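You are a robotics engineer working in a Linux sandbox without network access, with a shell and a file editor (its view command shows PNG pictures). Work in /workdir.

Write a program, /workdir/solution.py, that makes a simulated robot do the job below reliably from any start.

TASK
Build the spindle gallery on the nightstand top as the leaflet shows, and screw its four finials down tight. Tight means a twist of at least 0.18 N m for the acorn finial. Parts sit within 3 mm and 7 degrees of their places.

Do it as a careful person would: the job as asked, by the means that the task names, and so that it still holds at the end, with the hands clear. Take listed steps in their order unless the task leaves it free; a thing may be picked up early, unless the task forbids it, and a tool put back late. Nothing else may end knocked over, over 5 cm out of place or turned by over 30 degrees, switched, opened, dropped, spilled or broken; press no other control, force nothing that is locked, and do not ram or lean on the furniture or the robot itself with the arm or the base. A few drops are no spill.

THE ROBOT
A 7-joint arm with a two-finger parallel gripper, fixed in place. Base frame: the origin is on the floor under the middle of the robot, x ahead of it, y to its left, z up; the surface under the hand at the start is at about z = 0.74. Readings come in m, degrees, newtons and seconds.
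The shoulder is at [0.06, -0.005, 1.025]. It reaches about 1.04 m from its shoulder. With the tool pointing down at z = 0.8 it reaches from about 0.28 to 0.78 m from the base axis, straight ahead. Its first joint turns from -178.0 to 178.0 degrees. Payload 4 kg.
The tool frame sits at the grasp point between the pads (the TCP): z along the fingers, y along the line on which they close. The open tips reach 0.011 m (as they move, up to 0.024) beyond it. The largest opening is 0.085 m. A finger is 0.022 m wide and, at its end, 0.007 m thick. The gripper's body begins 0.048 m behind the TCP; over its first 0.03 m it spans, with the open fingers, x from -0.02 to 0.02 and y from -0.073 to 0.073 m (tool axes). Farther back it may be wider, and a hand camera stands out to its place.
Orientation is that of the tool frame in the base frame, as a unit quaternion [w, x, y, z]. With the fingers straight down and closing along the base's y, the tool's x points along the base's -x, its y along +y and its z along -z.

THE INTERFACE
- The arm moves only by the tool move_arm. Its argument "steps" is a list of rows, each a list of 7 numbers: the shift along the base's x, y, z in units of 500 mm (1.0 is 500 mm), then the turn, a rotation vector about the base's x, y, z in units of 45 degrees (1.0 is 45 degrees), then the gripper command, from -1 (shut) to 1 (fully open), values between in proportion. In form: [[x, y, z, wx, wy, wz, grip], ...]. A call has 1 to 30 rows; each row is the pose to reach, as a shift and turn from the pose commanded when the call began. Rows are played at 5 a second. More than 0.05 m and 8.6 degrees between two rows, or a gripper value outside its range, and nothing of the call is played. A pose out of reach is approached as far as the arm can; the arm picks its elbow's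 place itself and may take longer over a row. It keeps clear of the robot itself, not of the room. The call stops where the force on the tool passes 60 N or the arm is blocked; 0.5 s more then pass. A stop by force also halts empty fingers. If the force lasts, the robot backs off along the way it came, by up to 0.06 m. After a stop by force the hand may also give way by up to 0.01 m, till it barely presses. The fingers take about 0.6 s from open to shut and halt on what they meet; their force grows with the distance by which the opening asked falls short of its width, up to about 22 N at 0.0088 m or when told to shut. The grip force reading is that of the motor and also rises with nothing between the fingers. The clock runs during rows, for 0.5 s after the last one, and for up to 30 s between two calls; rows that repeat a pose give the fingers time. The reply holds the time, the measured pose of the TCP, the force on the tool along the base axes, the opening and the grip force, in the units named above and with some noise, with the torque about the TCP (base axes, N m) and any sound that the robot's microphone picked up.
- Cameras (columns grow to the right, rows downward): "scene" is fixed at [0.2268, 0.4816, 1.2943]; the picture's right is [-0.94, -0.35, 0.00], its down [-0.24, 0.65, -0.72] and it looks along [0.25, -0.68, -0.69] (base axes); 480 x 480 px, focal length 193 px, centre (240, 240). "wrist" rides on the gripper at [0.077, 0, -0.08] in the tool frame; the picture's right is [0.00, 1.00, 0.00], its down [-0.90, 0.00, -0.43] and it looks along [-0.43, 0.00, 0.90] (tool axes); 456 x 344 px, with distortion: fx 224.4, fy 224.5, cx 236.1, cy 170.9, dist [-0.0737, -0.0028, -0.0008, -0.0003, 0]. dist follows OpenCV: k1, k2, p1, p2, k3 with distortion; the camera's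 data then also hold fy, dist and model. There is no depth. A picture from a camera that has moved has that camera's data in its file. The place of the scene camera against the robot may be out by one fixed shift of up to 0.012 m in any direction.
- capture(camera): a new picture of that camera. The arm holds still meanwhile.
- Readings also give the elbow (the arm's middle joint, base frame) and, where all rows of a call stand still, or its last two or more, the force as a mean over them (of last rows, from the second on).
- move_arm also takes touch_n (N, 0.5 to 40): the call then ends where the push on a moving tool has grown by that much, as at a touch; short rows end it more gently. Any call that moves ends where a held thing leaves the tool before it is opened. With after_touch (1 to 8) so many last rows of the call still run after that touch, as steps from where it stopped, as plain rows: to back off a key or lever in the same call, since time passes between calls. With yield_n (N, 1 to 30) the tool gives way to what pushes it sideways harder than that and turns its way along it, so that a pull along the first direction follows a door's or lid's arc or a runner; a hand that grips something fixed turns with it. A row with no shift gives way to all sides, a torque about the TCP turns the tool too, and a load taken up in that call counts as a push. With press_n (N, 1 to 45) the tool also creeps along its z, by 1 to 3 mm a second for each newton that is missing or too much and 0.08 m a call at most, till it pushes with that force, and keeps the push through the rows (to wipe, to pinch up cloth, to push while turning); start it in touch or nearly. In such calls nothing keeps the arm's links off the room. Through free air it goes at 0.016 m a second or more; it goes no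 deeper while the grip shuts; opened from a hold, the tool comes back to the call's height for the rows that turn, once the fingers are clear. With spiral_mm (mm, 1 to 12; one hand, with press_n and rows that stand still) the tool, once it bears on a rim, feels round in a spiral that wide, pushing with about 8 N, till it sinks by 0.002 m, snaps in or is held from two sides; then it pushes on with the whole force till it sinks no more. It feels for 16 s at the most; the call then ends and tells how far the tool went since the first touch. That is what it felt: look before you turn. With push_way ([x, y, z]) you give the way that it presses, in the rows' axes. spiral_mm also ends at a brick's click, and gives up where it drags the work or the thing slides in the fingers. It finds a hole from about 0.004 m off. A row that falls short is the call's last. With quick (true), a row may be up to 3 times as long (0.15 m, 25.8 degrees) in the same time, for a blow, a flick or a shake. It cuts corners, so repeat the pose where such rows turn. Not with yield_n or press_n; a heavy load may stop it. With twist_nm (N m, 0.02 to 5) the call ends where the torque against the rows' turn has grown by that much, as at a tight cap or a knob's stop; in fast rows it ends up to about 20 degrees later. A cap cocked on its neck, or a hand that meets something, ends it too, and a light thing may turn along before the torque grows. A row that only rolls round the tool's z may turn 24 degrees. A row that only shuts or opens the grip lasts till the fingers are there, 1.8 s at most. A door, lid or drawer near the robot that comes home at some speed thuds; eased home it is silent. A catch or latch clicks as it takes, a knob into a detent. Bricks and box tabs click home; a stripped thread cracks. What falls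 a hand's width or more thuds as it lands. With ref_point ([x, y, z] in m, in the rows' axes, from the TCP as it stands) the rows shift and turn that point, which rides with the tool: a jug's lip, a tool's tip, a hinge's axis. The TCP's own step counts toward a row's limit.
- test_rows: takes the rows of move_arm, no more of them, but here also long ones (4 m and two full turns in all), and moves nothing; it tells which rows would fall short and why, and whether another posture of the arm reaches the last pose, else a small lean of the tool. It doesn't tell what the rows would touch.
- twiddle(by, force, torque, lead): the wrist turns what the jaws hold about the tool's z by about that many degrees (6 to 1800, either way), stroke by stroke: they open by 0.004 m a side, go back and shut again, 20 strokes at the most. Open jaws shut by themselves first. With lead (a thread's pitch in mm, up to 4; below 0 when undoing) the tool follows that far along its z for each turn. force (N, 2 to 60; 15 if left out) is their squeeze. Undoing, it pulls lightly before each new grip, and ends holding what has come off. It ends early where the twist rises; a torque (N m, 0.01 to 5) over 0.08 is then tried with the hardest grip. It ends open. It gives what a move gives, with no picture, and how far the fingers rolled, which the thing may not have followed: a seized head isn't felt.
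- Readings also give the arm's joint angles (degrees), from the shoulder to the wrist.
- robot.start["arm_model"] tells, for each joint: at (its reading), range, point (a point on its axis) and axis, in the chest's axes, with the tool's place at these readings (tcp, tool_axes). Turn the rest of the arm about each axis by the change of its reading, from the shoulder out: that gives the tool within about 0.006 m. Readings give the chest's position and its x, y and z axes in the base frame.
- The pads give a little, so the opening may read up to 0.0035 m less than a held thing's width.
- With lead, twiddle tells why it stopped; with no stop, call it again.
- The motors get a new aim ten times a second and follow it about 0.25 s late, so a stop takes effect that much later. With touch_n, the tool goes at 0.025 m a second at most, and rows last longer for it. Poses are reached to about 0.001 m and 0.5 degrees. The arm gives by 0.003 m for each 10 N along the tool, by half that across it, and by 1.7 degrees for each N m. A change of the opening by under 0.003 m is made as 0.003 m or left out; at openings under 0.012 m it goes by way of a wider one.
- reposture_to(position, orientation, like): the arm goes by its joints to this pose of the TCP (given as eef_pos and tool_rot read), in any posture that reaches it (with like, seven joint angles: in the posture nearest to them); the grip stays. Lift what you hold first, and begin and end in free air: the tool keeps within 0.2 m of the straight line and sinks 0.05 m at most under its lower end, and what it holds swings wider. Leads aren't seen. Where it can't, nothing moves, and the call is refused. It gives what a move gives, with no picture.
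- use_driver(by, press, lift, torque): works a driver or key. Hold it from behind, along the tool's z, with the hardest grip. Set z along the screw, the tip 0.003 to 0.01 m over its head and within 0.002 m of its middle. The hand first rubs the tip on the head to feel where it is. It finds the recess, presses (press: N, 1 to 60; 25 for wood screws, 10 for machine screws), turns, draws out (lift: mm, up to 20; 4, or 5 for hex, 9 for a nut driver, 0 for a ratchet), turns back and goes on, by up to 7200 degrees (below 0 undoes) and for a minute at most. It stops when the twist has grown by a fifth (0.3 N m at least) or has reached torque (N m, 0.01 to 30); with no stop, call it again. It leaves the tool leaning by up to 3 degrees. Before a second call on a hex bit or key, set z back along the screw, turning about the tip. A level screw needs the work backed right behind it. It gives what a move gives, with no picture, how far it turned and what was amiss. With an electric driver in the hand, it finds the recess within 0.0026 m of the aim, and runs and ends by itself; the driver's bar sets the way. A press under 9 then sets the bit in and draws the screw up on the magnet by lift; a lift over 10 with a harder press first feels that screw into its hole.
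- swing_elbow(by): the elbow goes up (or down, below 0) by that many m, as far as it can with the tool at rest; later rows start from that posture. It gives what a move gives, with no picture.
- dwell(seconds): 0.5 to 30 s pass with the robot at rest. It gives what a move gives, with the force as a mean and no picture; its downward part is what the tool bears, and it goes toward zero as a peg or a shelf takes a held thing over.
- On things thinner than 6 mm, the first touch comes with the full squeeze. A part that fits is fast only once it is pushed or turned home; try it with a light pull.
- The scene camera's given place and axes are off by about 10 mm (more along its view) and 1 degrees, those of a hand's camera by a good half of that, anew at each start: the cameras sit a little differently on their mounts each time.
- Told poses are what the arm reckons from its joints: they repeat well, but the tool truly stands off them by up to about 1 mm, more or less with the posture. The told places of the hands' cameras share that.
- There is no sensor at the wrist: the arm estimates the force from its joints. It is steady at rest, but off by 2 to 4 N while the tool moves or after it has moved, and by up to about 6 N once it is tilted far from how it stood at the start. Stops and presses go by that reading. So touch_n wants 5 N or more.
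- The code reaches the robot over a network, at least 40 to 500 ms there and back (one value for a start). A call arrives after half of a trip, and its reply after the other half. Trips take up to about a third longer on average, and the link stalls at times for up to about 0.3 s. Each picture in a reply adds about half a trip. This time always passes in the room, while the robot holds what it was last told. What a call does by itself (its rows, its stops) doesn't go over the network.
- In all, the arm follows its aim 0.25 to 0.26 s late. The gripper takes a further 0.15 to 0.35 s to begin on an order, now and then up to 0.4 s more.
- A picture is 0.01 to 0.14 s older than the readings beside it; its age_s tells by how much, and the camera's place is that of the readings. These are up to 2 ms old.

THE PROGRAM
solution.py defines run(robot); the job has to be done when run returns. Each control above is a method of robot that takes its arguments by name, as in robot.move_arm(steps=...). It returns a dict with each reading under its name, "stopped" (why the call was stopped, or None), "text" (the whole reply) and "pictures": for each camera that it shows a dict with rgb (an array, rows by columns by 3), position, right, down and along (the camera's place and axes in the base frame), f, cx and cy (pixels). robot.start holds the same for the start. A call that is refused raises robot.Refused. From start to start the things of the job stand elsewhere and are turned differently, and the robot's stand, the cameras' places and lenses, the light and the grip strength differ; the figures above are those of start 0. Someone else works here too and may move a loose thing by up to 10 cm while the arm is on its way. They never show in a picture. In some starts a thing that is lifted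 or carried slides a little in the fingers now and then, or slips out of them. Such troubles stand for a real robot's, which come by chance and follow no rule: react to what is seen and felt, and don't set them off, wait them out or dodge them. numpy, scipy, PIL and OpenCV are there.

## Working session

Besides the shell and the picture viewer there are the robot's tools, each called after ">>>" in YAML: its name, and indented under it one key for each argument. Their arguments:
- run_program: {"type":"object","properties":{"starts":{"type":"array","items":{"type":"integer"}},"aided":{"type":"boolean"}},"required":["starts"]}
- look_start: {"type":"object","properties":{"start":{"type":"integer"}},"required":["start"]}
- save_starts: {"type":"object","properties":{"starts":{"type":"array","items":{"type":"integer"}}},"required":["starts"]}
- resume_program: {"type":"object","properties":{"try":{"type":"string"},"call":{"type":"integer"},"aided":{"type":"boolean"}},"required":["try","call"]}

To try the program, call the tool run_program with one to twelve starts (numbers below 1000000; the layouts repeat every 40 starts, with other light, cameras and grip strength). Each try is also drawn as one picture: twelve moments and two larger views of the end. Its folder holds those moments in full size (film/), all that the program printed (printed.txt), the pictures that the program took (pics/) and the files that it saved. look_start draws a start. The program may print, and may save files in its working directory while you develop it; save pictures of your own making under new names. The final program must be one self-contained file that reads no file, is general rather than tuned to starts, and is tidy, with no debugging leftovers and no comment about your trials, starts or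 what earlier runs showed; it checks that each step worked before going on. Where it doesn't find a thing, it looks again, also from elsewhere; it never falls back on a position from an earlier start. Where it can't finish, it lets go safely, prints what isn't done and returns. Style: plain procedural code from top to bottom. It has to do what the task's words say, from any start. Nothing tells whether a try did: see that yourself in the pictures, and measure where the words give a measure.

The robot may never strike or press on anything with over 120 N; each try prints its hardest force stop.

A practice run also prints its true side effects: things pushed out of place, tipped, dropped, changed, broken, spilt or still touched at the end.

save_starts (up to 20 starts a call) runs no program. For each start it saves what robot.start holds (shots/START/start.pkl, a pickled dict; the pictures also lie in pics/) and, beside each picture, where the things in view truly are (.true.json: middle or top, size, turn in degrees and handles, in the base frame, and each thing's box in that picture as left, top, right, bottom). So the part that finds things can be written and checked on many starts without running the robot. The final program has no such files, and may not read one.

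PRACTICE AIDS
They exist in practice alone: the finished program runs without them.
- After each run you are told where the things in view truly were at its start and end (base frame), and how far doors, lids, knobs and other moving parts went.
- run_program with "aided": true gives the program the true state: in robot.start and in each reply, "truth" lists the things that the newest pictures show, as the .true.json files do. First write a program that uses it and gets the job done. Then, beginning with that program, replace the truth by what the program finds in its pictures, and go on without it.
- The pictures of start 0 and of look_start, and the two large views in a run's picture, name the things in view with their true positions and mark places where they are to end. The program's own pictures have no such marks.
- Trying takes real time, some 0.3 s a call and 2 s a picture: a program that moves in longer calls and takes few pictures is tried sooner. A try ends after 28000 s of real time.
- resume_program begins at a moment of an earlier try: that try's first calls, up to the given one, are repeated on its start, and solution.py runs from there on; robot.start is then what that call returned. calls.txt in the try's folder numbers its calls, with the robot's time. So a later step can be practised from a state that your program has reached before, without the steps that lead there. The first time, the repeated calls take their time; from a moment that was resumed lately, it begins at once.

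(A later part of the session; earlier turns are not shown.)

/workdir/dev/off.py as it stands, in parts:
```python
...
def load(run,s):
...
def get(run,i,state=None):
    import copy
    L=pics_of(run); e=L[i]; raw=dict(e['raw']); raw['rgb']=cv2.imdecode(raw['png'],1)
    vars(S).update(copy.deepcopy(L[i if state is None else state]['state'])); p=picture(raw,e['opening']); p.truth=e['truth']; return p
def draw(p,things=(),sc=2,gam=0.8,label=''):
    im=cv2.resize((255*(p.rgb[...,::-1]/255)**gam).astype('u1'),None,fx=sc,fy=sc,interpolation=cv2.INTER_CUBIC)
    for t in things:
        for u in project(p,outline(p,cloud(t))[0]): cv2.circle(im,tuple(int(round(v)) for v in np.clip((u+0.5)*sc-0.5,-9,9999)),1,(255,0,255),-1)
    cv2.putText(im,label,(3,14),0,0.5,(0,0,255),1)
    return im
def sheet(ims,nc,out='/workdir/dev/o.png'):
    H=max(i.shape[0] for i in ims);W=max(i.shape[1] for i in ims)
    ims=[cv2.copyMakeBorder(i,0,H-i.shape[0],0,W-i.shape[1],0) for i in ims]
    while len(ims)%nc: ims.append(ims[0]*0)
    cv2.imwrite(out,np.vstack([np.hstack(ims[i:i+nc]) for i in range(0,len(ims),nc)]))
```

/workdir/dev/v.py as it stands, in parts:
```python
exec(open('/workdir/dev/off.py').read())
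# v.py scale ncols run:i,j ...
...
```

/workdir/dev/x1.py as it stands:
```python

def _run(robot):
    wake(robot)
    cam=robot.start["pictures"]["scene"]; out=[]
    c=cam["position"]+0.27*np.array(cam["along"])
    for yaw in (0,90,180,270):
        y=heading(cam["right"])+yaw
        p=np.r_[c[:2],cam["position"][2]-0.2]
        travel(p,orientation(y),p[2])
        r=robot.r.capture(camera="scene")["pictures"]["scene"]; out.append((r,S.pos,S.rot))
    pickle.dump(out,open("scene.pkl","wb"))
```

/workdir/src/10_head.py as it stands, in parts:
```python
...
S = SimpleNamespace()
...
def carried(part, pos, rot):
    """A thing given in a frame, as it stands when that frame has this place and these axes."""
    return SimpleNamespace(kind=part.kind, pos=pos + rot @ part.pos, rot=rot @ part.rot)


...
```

View /workdir/start0/pics/000_scene.png

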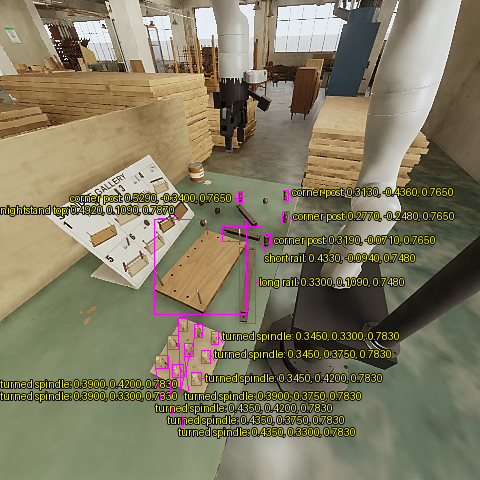

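```bash
cd /workdir && for s in 5 25 12 10; do echo == $s; grep -E "probe|seated|TROUBLE|STOP|SOUND|in hand" runs/019_start$s/log.txt | cut -c1-130 | awk '{printf "%s\n",$0}' | sed 's/stopped in row [0-9]*: //' | head -60; done | head -150
```

```text
== 5
[c47 p19] in hand [-0.75  0.23 -0.11] [-5.01 -0.   44.57]
[c51 p20] in hand None [-5.76  0.23 44.47]
[c53 p20] probe [0. 0.] [ 0.23  0.06 -4.55] None (1.7 0.6 -0.4)
[c55 p20] seated [ 0.23  0.26 -0.25] None (0.3 -3.6 6)
[c65 p23] in hand [-0.71  0.22  0.  ] [ 0.15 -0.   44.88]
[c69 p24] in hand [ 0.   -0.05  0.  ] [-0.56  0.22 44.88]
[c71 p24] probe [0. 0.] [-0.31 -0.72 -5.84] None (-1.3 -1.9 1.3)
[c73 p24] seated [-0.31 -0.22 -3.64] None (0.1 0.9 2)
[c83 p27] in hand [-0.55  0.15 -0.08] [-4.74 -0.   45.16]
[c87 p28] in hand None [-5.29  0.15 45.09]
[c92 p28] probe [0. 0.] [ 0.45  0.13 -5.1 ] None (-0.2 -2.7 1.1)
[c94 p28] seated [ 0.15  0.33 -0.6 ] None (0.1 -1.6 6.2)
[c107 p31] in hand [-0.26  0.1  -0.18] [-19.92  -0.    38.78]
[c111 p32] in hand None [-20.18   0.1   38.6 ]
[c113 p32] probe [0. 0.] [ 0.5   0.03 -4.75] None (2.4 -1.1 0.6)
[c115 p32] seated [ 0.5   0.03 -0.05] TOUCH (2.9 -0.3 0.7)
[c131 p36] probe [0. 0.] [-0.91  0.45 -6.59] TOUCH (1.1 -0.8 1.7)
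[c150 p40] probe [0. 0.] [-0.16 -0.06 -9.43] None (0.9 -0.9 1.4)
[c166 p44] probe [0. 0.] [-0.12 -0.1  -6.74] None (-0.4 -1.7 3.8)
[c185 p48] probe [0. 0.] [-0.2   0.34 -1.55] TOUCH (0.3 -0.8 1.3)
[c188 p48] probe [1.2 0. ] [ 0.52 -0.26 -0.15] TOUCH (1 -0.3 1.8)
[c194 p48] probe [0.6  1.04] [-0.96  0.66 -6.45] TOUCH (-0.6 0.5 1.9)
[c216 p52] probe [0. 0.] [-0.01 -0.36 -6.96] None (0.2 -1.4 4.4)
[c233 p56] probe [0. 0.] [-0.14  0.05 -6.88] None (-0.1 -2.7 6.5)
[c252 p60] probe [0. 0.] [-0.25 -0.15 -6.69] TOUCH (0.1 -1.1 1.3)
[c273 p64] probe [0. 0.] [ 0.43  0.31 -6.48] None (-0.1 -1.7 5.3)
[c297 p68] probe [0. 0.] [-0.01  0.12 -6.88] TOUCH (0.4 -0.4 1.3)
[c310 p71] in hand [ 0.82 -0.43  0.  ] [-50.04  -0.    27.01]
[c314 p72] in hand None [-50.04  -0.    27.01]
[c316 p72] probe [0. 0.] [ 0.51 -0.25 -4.47] None (0.5 -1.2 4.1)
[c318 p72] seated [ 0.51 -0.85 -1.67] None (0.3 -4.2 4)
[c334 p76] in hand [-0.36  0.12 -0.  ] [ 0.23 -0.   26.34]
[c338 p77] in hand None [ 0.23 -0.   26.34]
[c340 p77] probe [0. 0.] [-0.09 -0.23 -5.32] None (0.4 -0.2 1.1)
[c342 p77] seated [ 0.01 -0.53 -2.32] None (-0.5 -0.1 4.6)
[c359 p80] TROUBLE the grip missed a short rail
[c390 p93] in hand [-0.22  0.26 -0.  ] [ 0.57 -0.   26.79]
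[c394 p94] in hand None [ 0.57 -0.   26.79]
[c398 p94] probe [0. 0.] [ 0.4  -0.41 -4.97] None (2 -1.2 1.6)
[c400 p94] seated [ 0.5  -0.01 -0.57] None (-0.2 -0.9 5.7)
[c450 p109] probe [0. 0.] [-0.22 -0.73 -5.5 ] TOUCH (0.4 -1.8 -0.8)
[c473 p113] probe [0. 0.] [-0.06  0.07 -4.31] TOUCH (0 0.7 2.7)
[c512 p119] TROUBLE the nightstand top is not where it was
== 25
[c45 p19] in hand [-0.23  0.18 -0.  ] [-0.05 -0.   44.85]
[c49 p20] in hand None [-0.28  0.18 44.85]
[c51 p20] probe [0. 0.] [ 0.05 -0.43 -4.75] None (0.2 -2 0.6)
[c53 p20] seated [ 0.25 -0.23  0.05] TOUCH (-0.2 -0.6 0.6)
[c66 p23] in hand [-0.65  0.11 -0.  ] [-0.28 -0.   44.93]
[c70 p24] in hand [0.18 0.02 0.  ] [-0.93  0.11 44.93]
[c74 p24] probe [0. 0.] [ 0.21 -0.16 -4.57] None (-1.8 -0.2 0.9)
[c76 p24] seated [ 0.21 -0.16 -0.37] TOUCH (-0.2 0 1.3)
[c92 p27] in hand [-0.53  0.26 -0.  ] [-0.13 -0.   45.21]
[c96 p28] in hand [0.06 0.03 0.  ] [-0.65  0.26 45.21]
[c98 p28] probe [0. 0.] [-0.2  -0.19 -4.91] None (1.4 -1.9 1.4)
[c100 p28] seated [-0.1  -0.39  0.39] TOUCH (0 -1.8 1.5)
[c111 p31] in hand [-1.06  0.13  0.  ] [-0.11 -0.   45.31]
[c115 p32] in hand [0.06 0.03 0.  ] [-1.17  0.13 45.31]
[c118 p32] probe [0. 0.] [-0.14 -0.19 -4.91] None (-1 -1 0)
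[c120 p32] seated [ 0.26  0.01 -0.41] None (-0.8 -2.4 5)
[c136 p36] probe [0. 0.] [-0.56 -0.29 -7.58] TOUCH (0.4 1.4 -0.1)
[c155 p40] probe [0. 0.] [-0.37  0.11 -6.9 ] TOUCH (0.8 -0.9 0.3)
[c171 p44] probe [0. 0.] [ 0.58 -0.12 -6.39] None (-0.6 0.8 5.7)
[c187 p48] probe [0. 0.] [-0.27 -0.04 -6.23] TOUCH (0.3 -1.5 2.6)
[c203 p52] probe [0. 0.] [-0.09  0.   -6.76] TOUCH (1.4 -0.1 2)
[c220 p56] probe [0. 0.] [ 0.15  0.08 -6.5 ] None (0.9 -1.4 6.7)
[c242 p60] probe [0. 0.] [ 0.    0.1  -7.27] None (-0.8 -0.3 5.8)
[c258 p64] probe [0. 0.] [-0.14  0.32 -6.42] TOUCH (0.1 0.3 3.9)
[c280 p68] probe [0. 0.] [-0.22 -0.02 -7.29] None (0.3 1.1 5)
[c290 p71] in hand [ 0.91 -0.15 -0.  ] [-50.31  -0.    26.6 ]
[c294 p72] in hand None [-50.31  -0.    26.6 ]
[c297 p72] probe [0. 0.] [ 0.58 -1.24 -1.34] TOUCH (-0.2 0 -0.2)
[c300 p72] probe [1.2 0. ] [-0.12  0.56 -4.34] None (0.2 -0.3 0.2)
[c302 p72] seated [-0.22  1.86  0.06] TOUCH (1.2 -0.7 1.5)
[c318 p76] in hand [-0.24  0.03  0.  ] [-0.19 -0.   26.73]
[c323 p77] in hand [-0.47  0.03  0.  ] [-0.19 -0.   26.73]
[c325 p77] probe [0. 0.] [-0.05 -0.66 -4.81] None (0.6 0.6 -1.8)
[c327 p77] seated [ 0.45 -0.06 -0.41] TOUCH (0.2 -2.7 1.4)
[c340 p81] TROUBLE something is in the way at a short rail
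[c372 p95] in hand [0.05 0.37 0.  ] [ 0.08 -0.   27.45]
[c377 p96] in hand [0.03 0.37 0.  ] [ 0.08 -0.   27.45]
[c380 p96] probe [0. 0.] [-0.27 -0.09 -4.81] None (-0.1 0.4 0.6)
[c382 p96] seated [ 0.23 -0.49 -1.11] None (-1.9 -1.9 4.8)
[c397 p98] TROUBLE the grip missed a finial
[c432 p111] TROUBLE the nightstand top is not where it was
== 12
[c48 p19] in hand [-1.21  0.01  0.  ] [-0.21 -0.   45.03]
[c52 p20] in hand [ 0.01  0.05 -0.  ] [-1.42  0.01 45.03]
[c55 p20] probe [0. 0.] [ 0.13 -0.89 -4.85] None (-0.3 -0.7 1.7)
[c57 p20] seated [ 0.43 -0.89 -0.65] TOUCH (1.4 -0.7 2.2)
[c67 p23] in hand [-0.33 -0.02  0.  ] [ 0.04 -0.   45.3 ]
[c71 p24] in hand [0.08 0.01 0.  ] [-0.29 -0.02 45.3 ]
[c76 p24] probe [0. 0.] [ 0.51 -0.09 -4.85] None (2.5 0 0.1)
[c78 p24] seated [ 0.61  1.01 -0.55] None (-1.2 -3.8 6.5)
[c88 p27] in hand [-0.05  0.09 -0.  ] [-0.22 -0.   44.74]
[c92 p28] in hand [ 0.02  0.01 -0.  ] [-0.27  0.09 44.74]
[c94 p28] probe [0. 0.] [-0.72 -0.34 -5.15] None (-1.1 0.4 1.6)
[c96 p28] seated [-0.12 -0.04 -0.35] None (-3.2 -0.7 4.3)
[c106 p31] in hand [-0.79 -0.1  -0.11] [-4.69 -0.   44.15]
[c110 p32] in hand [0.01 0.06 0.  ] [-5.48 -0.1  44.04]
[c112 p32] probe [0. 0.] [-0.08 -0.06 -5.76] None (-0.3 1.1 0.8)
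[c114 p32] seated [ 0.32  0.64 -0.36] None (-0.5 -1.1 5.7)
[c131 p36] probe [0. 0.] [-0.28  0.07 -7.19] None (-0.4 -1.3 6)
[c150 p40] probe [0. 0.] [ 0.02  0.15 -6.08] TOUCH (0.2 0.5 1.7)
[c172 p44] probe [0. 0.] [-0.12 -0.01 -7.48] None (-0.2 -0.8 4.3)
[c188 p48] probe [0. 0.] [ 0.16  0.28 -6.71] TOUCH (-0.1 -0.3 2)
[c204 p52] probe [0. 0.] [-0.38  0.16 -7.38] None (1.8 -0.6 3.7)
[c224 p56] probe [0. 0.] [-0.2  -0.04 -7.03] TOUCH (1.2 -0.8 2.8)
[c243 p60] probe [0. 0.] [ 0.3  -0.11 -6.5 ] TOUCH (0.5 -0.4 2.2)
[c263 p64] probe [0. 0.] [ 0.02 -0.34 -6.43] TOUCH (0.7 -0.4 2.1)
[c284 p68] probe [0. 0.] [-0.05  0.17 -6.72] TOUCH (0.7 -1.7 2.2)
[c297 p71] in hand [ 0.   -0.04 -0.  ] [-50.25  -0.    27.29]
[c301 p72] in hand None [-50.25  -0.    27.29]
[c306 p72] probe [0. 0.] [ 0.32 -0.42 -5.45] None (-0.1 -0.9 -0.2)
[c308 p72] seated [ 0.12 -0.22 -1.15] TOUCH (-1.3 -1.2 0.8)
[c326 p76] in hand [-0.35  0.1   0.  ] [ 0.18 -0.   26.73]
[c331 p77] in hand None [ 0.18 -0.   26.73]
[c336 p77] probe [0. 0.] [-0.04  0.27 -2.54] None (-1.5 -1.5 3.4)
[c342 p77] probe [1.2 0. ] [-0.13  0.3  -5.54] None (-0.6 -0.6 2.5)
[c344 p77] seated [-0.24 -0.33  2.66] TOUCH (1.3 -2.6 1)
[c350 p78] TROUBLE the arm was stopped on its way
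== 10
[c45 p19] in hand [0.28 0.34 0.  ] [ 0.21 -0.   45.24]
[c49 p20] in hand [0.01 0.05 0.  ] [ 0.49  0.34 45.24]
[c51 p20] probe [0. 0.] [ 0.31  0.17 -5.01] None (1.3 -1.3 0.9)
[c53 p20] seated [-0.29 -0.23  0.29] TOUCH (2.8 -0.9 0.7)
[c66 p23] in hand [-0.52  0.38  0.  ] [ 0.66 -0.   44.74]
[c70 p24] in hand [0.01 0.01 0.  ] [ 0.14  0.38 44.74]
[c72 p24] probe [0. 0.] [-0.66 -0.19 -4.82] None (1.4 0.7 -0.1)
[c74 p24] seated [-0.46 -0.39 -0.82] None (0.7 1.4 7.2)
[c84 p27] in hand [-0.87  0.46 -0.  ] [-0.31 -0.   44.59]
[c88 p28] in hand [-0.03 -0.25 -0.  ] [-1.18  0.46 44.59]
[c93 p28] probe [0. 0.] [-0.5  -0.67 -4.5 ] None (1 -1.8 1.8)
[c95 p28] seated [ 0.2  -0.57 -0.2 ] TOUCH (1.7 -0.2 2.6)
[c108 p31] in hand [-0.78  0.39  0.  ] [-0.03 -0.   45.36]
[c112 p32] in hand [0.04 0.02 0.  ] [-0.81  0.39 45.36]
[c116 p32] probe [0. 0.] [-0.55 -0.44 -1.3 ] TOUCH (3.4 -0.8 0.7)
[c122 p32] probe [1.2 0. ] [0.25 0.08 0.2 ] TOUCH (3.5 -1.5 -1.3)
[c125 p32] probe [0.6  1.04] [-0.83  0.01 -4.6 ] None (3 -1.4 -0.6)
[c127 p32] seated [-0.05 -1.14 -0.1 ] TOUCH (2.3 -0.9 1.1)
[c143 p36] probe [0. 0.] [-0.18 -0.18 -6.55] TOUCH (1.6 1.4 1.9)
[c160 p40] probe [0. 0.] [-0.32 -0.24 -6.9 ] None (0.4 -1.6 6.2)
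[c177 p44] probe [0. 0.] [ 0.06  0.2  -6.72] TOUCH (1.2 0.5 3)
[c199 p48] probe [0. 0.] [ 0.18  0.13 -5.42] TOUCH (1.9 -0.7 0.6)
[c218 p52] probe [0. 0.] [ 0.18 -0.12 -6.17] TOUCH (2 -0.7 1.8)
[c234 p56] probe [0. 0.] [ 0.6   0.29 -6.02] None (1.9 -0.3 6.6)
[c253 p60] probe [0. 0.] [ 0.5   0.05 -6.26] TOUCH (0.1 -0.2 -0.9)
[c273 p64] probe [0. 0.] [ 0.56 -0.37 -6.77] TOUCH (1.8 0 1.5)
[c287 p67] STOP the held thing left the tool
```

```bash
cd /workdir && cat > dev/z.py <<'EOF'
exec(open('/workdir/dev/off.py').read())
# z.py scale ncols x0,y0,x1,y1 run:i,j ...   (crop; held part's outline drawn when scale is negative)
ims=[]; sc=float(sys.argv[1]); x0,y0,x1,y1=map(int,sys.argv[3].split(','))
for a in sys.argv[4:]:
    run,idx=a.split(':')
    for i in idx.split(','):
        p=get(run,int(i)); k=abs(sc)
        im=draw(p,[carried(S.held,p.tool_pos,p.tool_rot)] if sc<0 and S.held else (),k,0.7)[int(y0*k):int(y1*k),int(x0*k):int(x1*k)].copy()
        cv2.putText(im,f'{run[-7:]}:{i}',(3,14),0,0.45,(0,0,255),1); ims.append(im)
sheet(ims,int(sys.argv[2]))
EOF
python3 dev/z.py -2.5 6 186,130,286,320 019_start5:23,24,25,35,36,37,39,40,41,47,48,49
```

```text
(no output)
```

View /workdir/dev/o.png

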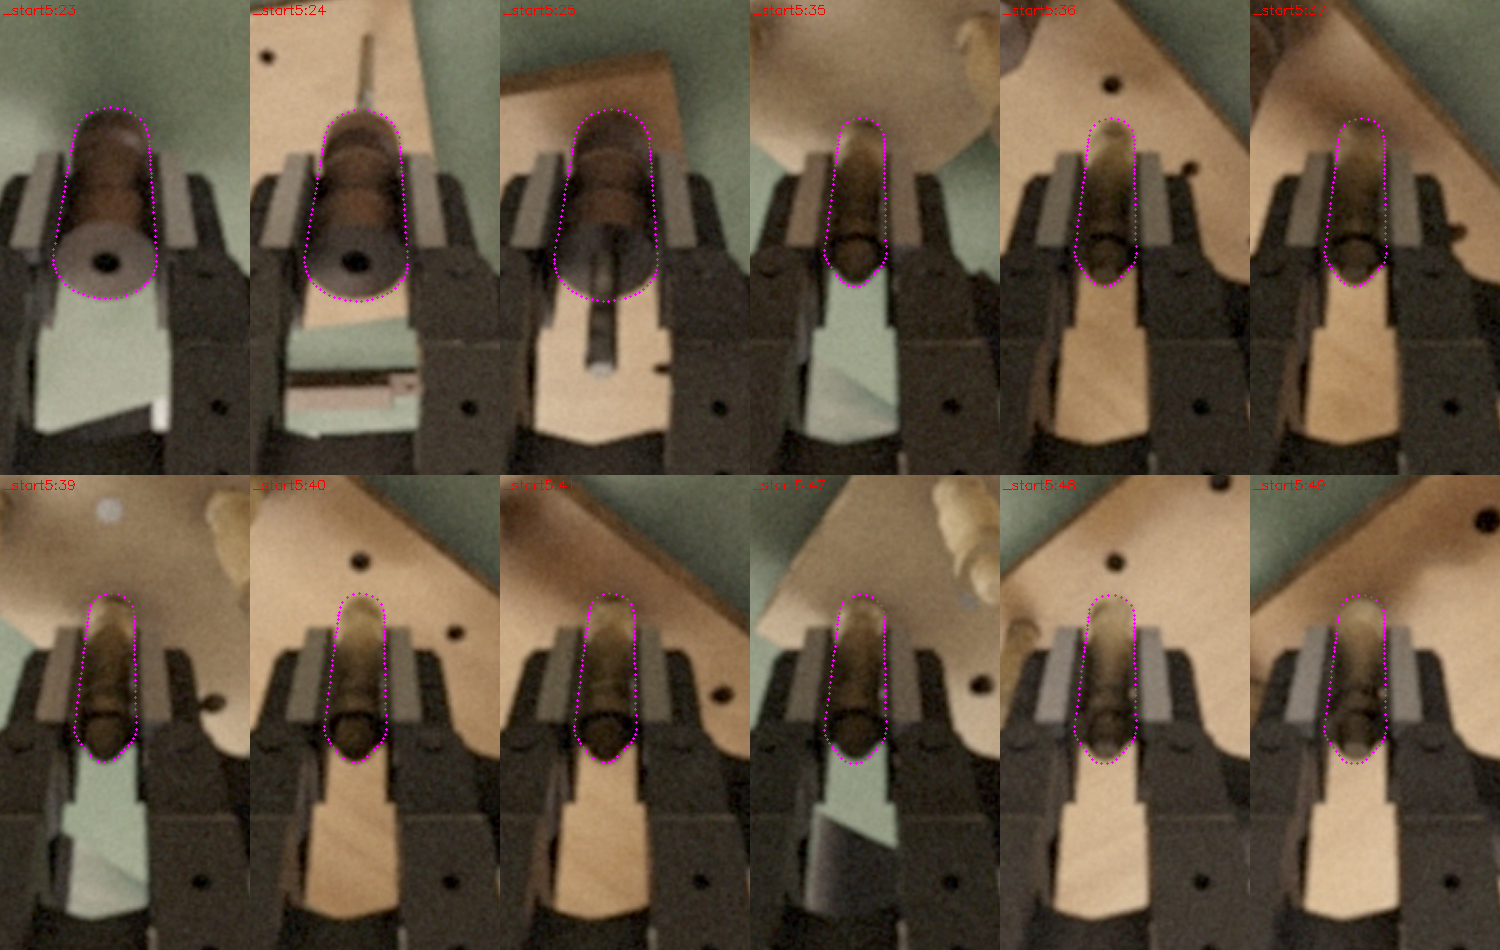

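```bash
cd /workdir && cat > dev/t7.py <<'EOF'
exec(open('/workdir/dev/off.py').read())
for i in (20,21,24,25,28,29,36,37,40,41,44,45):
    p=get('019_start5',i); print(i,p.tool_pos*1000,S.pos*1000,S.bias*1000,S.aim*1000, p.opening, p.raw.get('age_s'))
EOF
python3 dev/t7.py; sed -n '70,76p;148,153p' runs/019_start5/calls.txt | cut -c1-400
```

```text
20 [373.73 648.09 909.05] [373.5  648.06 909.61] [ 0.1   0.56 -0.29] [373.1  648.53 909.47] 0.0212 0.055
21 [372.71 649.31 803.74] [372.83 649.39 803.15] [ 0.33  0.59 -0.85] [372.74 649.2  800.53] 0.0212 0.036
24 [579.51 474.99 893.11] [579.88 475.75 896.74] [ 0.18  0.45 -0.16] [579.37 475.36 895.14] 0.0221 0.041
25 [580.08 475.7  803.29] [579.61 474.99 799.81] [-0.19 -0.31 -3.79] [579.76 474.94 799.56] 0.0221 0.026
28 [280.04 538.51 910.45] [279.75 538.52 910.35] [ 0.35  0.42 -0.35] [279.98 538.7  910.07] 0.0221 0.052
29 [279.76 538.84 803.5 ] [279.74 538.71 803.35] [ 0.64  0.41 -0.25] [279.71 538.68 800.97] 0.0221 0.037
36 [408.51 620.76 842.12] [408.59 620.54 842.36] [ 0.29  0.24 -0.24] [408.06 620.9  842.26] 0.0128 0.027
37 [407.15 621.37 805.81] [406.91 621.46 805.62] [ 0.21  0.46 -0.48] [406.91 621.46 805.62] 0.0128 0.053
40 [442.68 591.44 840.78] [443.58 591.2  843.2 ] [ 0.58  0.3  -0.3 ] [442.57 591.61 842.23] 0.0128 0.038
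41 [442.09 591.83 804.78] [441.38 592.14 802.38] [-0.32  0.54 -2.72] [441.5  592.15 802.33] 0.0128 0.033
44 [475.62 563.37 842.34] [475.87 563.22 842.08] [ 0.77  0.22 -0.52] [475.88 563.25 842.36] 0.0128 0.027
45 [476.67 562.68 805.63] [476.62 562.57 805.74] [ 0.52  0.37 -0.26] [476.7  562.55 803.81] 0.0128 0.048
70 127.7 s move_arm
71 130.7 s move_arm
72 135.8 s move_arm
73 138.8 s move_arm
74 139.0 s capture
75 140.9 s move_arm
76 143.0 s move_arm
148 264.5 s move_arm
149 265.3 s move_arm
150 268.4 s move_arm
151 268.6 s capture
152 269.9 s move_arm
153 272.1 s move_arm
```

```bash
cd /workdir && python3 -c "
import pickle
s=pickle.load(open('shots/0/start.pkl','rb')); print(s.keys()); print(s['arm_model']['range'], s['arm_model']['at'])"; tail -n 12 runs/019_start10/log.txt | cut -c1-250; tail -n 8 runs/019_start10/calls.txt; tail -n 14 runs/019_start12/log.txt | cut -c1-250; tail -n 22 runs/019_start25/log.txt | cut -c1-200; grep -n "capture" dev/collect.py dev/x1.py | head
```

```text
dict_keys(['stopped', 'text', 'clock', 'eef_pos', 'tool_rot', 'wrist_force', 'moment', 'opening', 'grip_force', 'joint angles', 'elbow', 'chest position', 'chest axes', 'pictures', 'arm_model'])
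[[-175.0, 175.0], [-126.0, 126.0], [-175.0, 175.0], [2.0, 145.0], [-175.0, 175.0], [-117.0, 117.0], [-175.0, 175.0]] [-0.38, 12.02, 17.38, 83.12, -3.59, 85.35, -162.31]
[c271 p64] holes [-0.46  0.27]
[c271 p64] sight top 0.992 0 [ 0.19 -0.36  0.  ] 0.0966
[c273 p64] probe [0. 0.] [ 0.56 -0.37 -6.77] stopped in row 13: TOUCH (1.8 0 1.5)
[c276 p65] STEP (spindle (0.135 -0.024) 0 0.0115) 449.4
[c278 p66] holes [-0.28 -0.13 -0.36 -0.13 -0.31 -0.26 -0.46 -0.1  -0.39 -0.19]
[c278 p66] sight rack 0.905 0 [-0.24 -0.06  0.  ] 0.231
[c283 p66] gripped spindle (0.0222 50 0 0.027) 0.0128 [0.18 0.09 0.2 ]
[c287 p67] STOP stopped in row 5: the held thing left the tool
[c287 p67] SOUND (heard: thud)
[c287 p67] travel stopped stopped in row 5: the held thing left the tool [ 48.06 399.52  83.7 ] (35.1 47.3 -17.2 58.9 13.1 75.4 -6)
[c287 p67] TROUBLE the arm was stopped on its way
[c288 p67] END 469.6 cpu 15.7
281 459.3 s move_arm
282 460.2 s move_arm
283 462.1 s move_arm
284 462.3 s capture
285 463.9 s move_arm
286 465.6 s move_arm
287 467.2 s move_arm
288 469.6 s move_arm
[c326 p76] in hand [-0.35  0.1   0.  ] [ 0.18 -0.   26.73]
[c331 p77] in hand None [ 0.18 -0.   26.73]
[c331 p77] holes None
[c331 p77] sight top 0.96 0.836 [0.85 1.05 0.  ] -0.0309
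[c336 p77] probe [0. 0.] [-0.04  0.27 -2.54] None (-1.5 -1.5 3.4)
[c342 p77] probe [1.2 0. ] [-0.13  0.3  -5.54] None (-0.6 -0.6 2.5)
[c344 p77] seated [-0.24 -0.33  2.66] stopped in row 13: TOUCH (1.3 -2.6 1)
[c347 p78] STEP (short rail (0.135 0) 90 0.068) 589.0
[c349 p78] travel stopped None [-43.1   -3.29  46.5 ] (42.4 66 4.2 21.7 -6.4 117.0 -5.6)
[c350 p78] travel stopped None [-43.7   -5.59  46.  ] (41.9 66.4 -2.2 21.1 0.1 117.6 -4)
[c350 p78] TROUBLE the arm was stopped on its way
[c351 p78] travel stopped None [ 603.6   -95.79 -133.84] (41.9 65 -2.2 22.4 0.1 117.5 -4.1)
[c352 p78] travel stopped None [ 601.7   -97.69 -123.44] (41.8 63.4 -2.3 23.9 0.1 117.1 -4.1)
[c353 p78] END 602.1 cpu 15.7
[c371 p94] gripped short rail (0.0077 0 6 0.036) 0.022 [-0.05 -0.24  0.93]
[c372 p95] in hand [0.05 0.37 0.  ] [ 0.08 -0.   27.45]
[c377 p96] in hand [0.03 0.37 0.  ] [ 0.08 -0.   27.45]
[c377 p96] holes None
[c377 p96] sight top 0.981 0.862 [-0.72 -0.67  0.  ] 0.0292
[c380 p96] probe [0. 0.] [-0.27 -0.09 -4.81] None (-0.1 0.4 0.6)
[c382 p96] seated [ 0.23 -0.49 -1.11] None (-1.9 -1.9 4.8)
[c385 p97] STEP (finial (-0.135 0.072) 0 0.084) 608.1
[c388 p98] sight finial 1 0.319 [-0.96  0.41  0.  ] 0
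[c395 p98] gripped finial (1 320 0 0.04) 0 [0.32 0.14 0.05]
[c397 p98] TROUBLE the grip missed a finial
[c418 p108] leaflet 0.855
[c418 p108] found finial [ 367.5  -319.53] 0.936
[c418 p108] found finial [685.83 -37.14] 0.904
[c418 p108] found finial [ 549.06 -216.25] 0.902
[c418 p108] found finial [ 613.88 -191.64] 0.893
[c418 p108] survey {'post': 0, 'spindle': 0, 'long rail': 0, 'short rail': 0, 'finial': 0}
[c420 p109] sight finial 1 0.341 [-1.09  0.57  0.  ] 0
[c427 p109] gripped finial (1 310 0 0.04) 0.0256 [-0.14  0.13 -0.08]
[c432 p111] sight top 0 1000.0 [0. 0. 0.] 0
[c432 p111] TROUBLE the nightstand top is not where it was
[c433 p111] END 686.0 cpu 25.1
dev/collect.py:5:    r=S.robot.capture(camera=cam)
dev/x1.py:10:        r=robot.r.capture(camera="scene")["pictures"]["scene"]; out.append((r,S.pos,S.rot))
```

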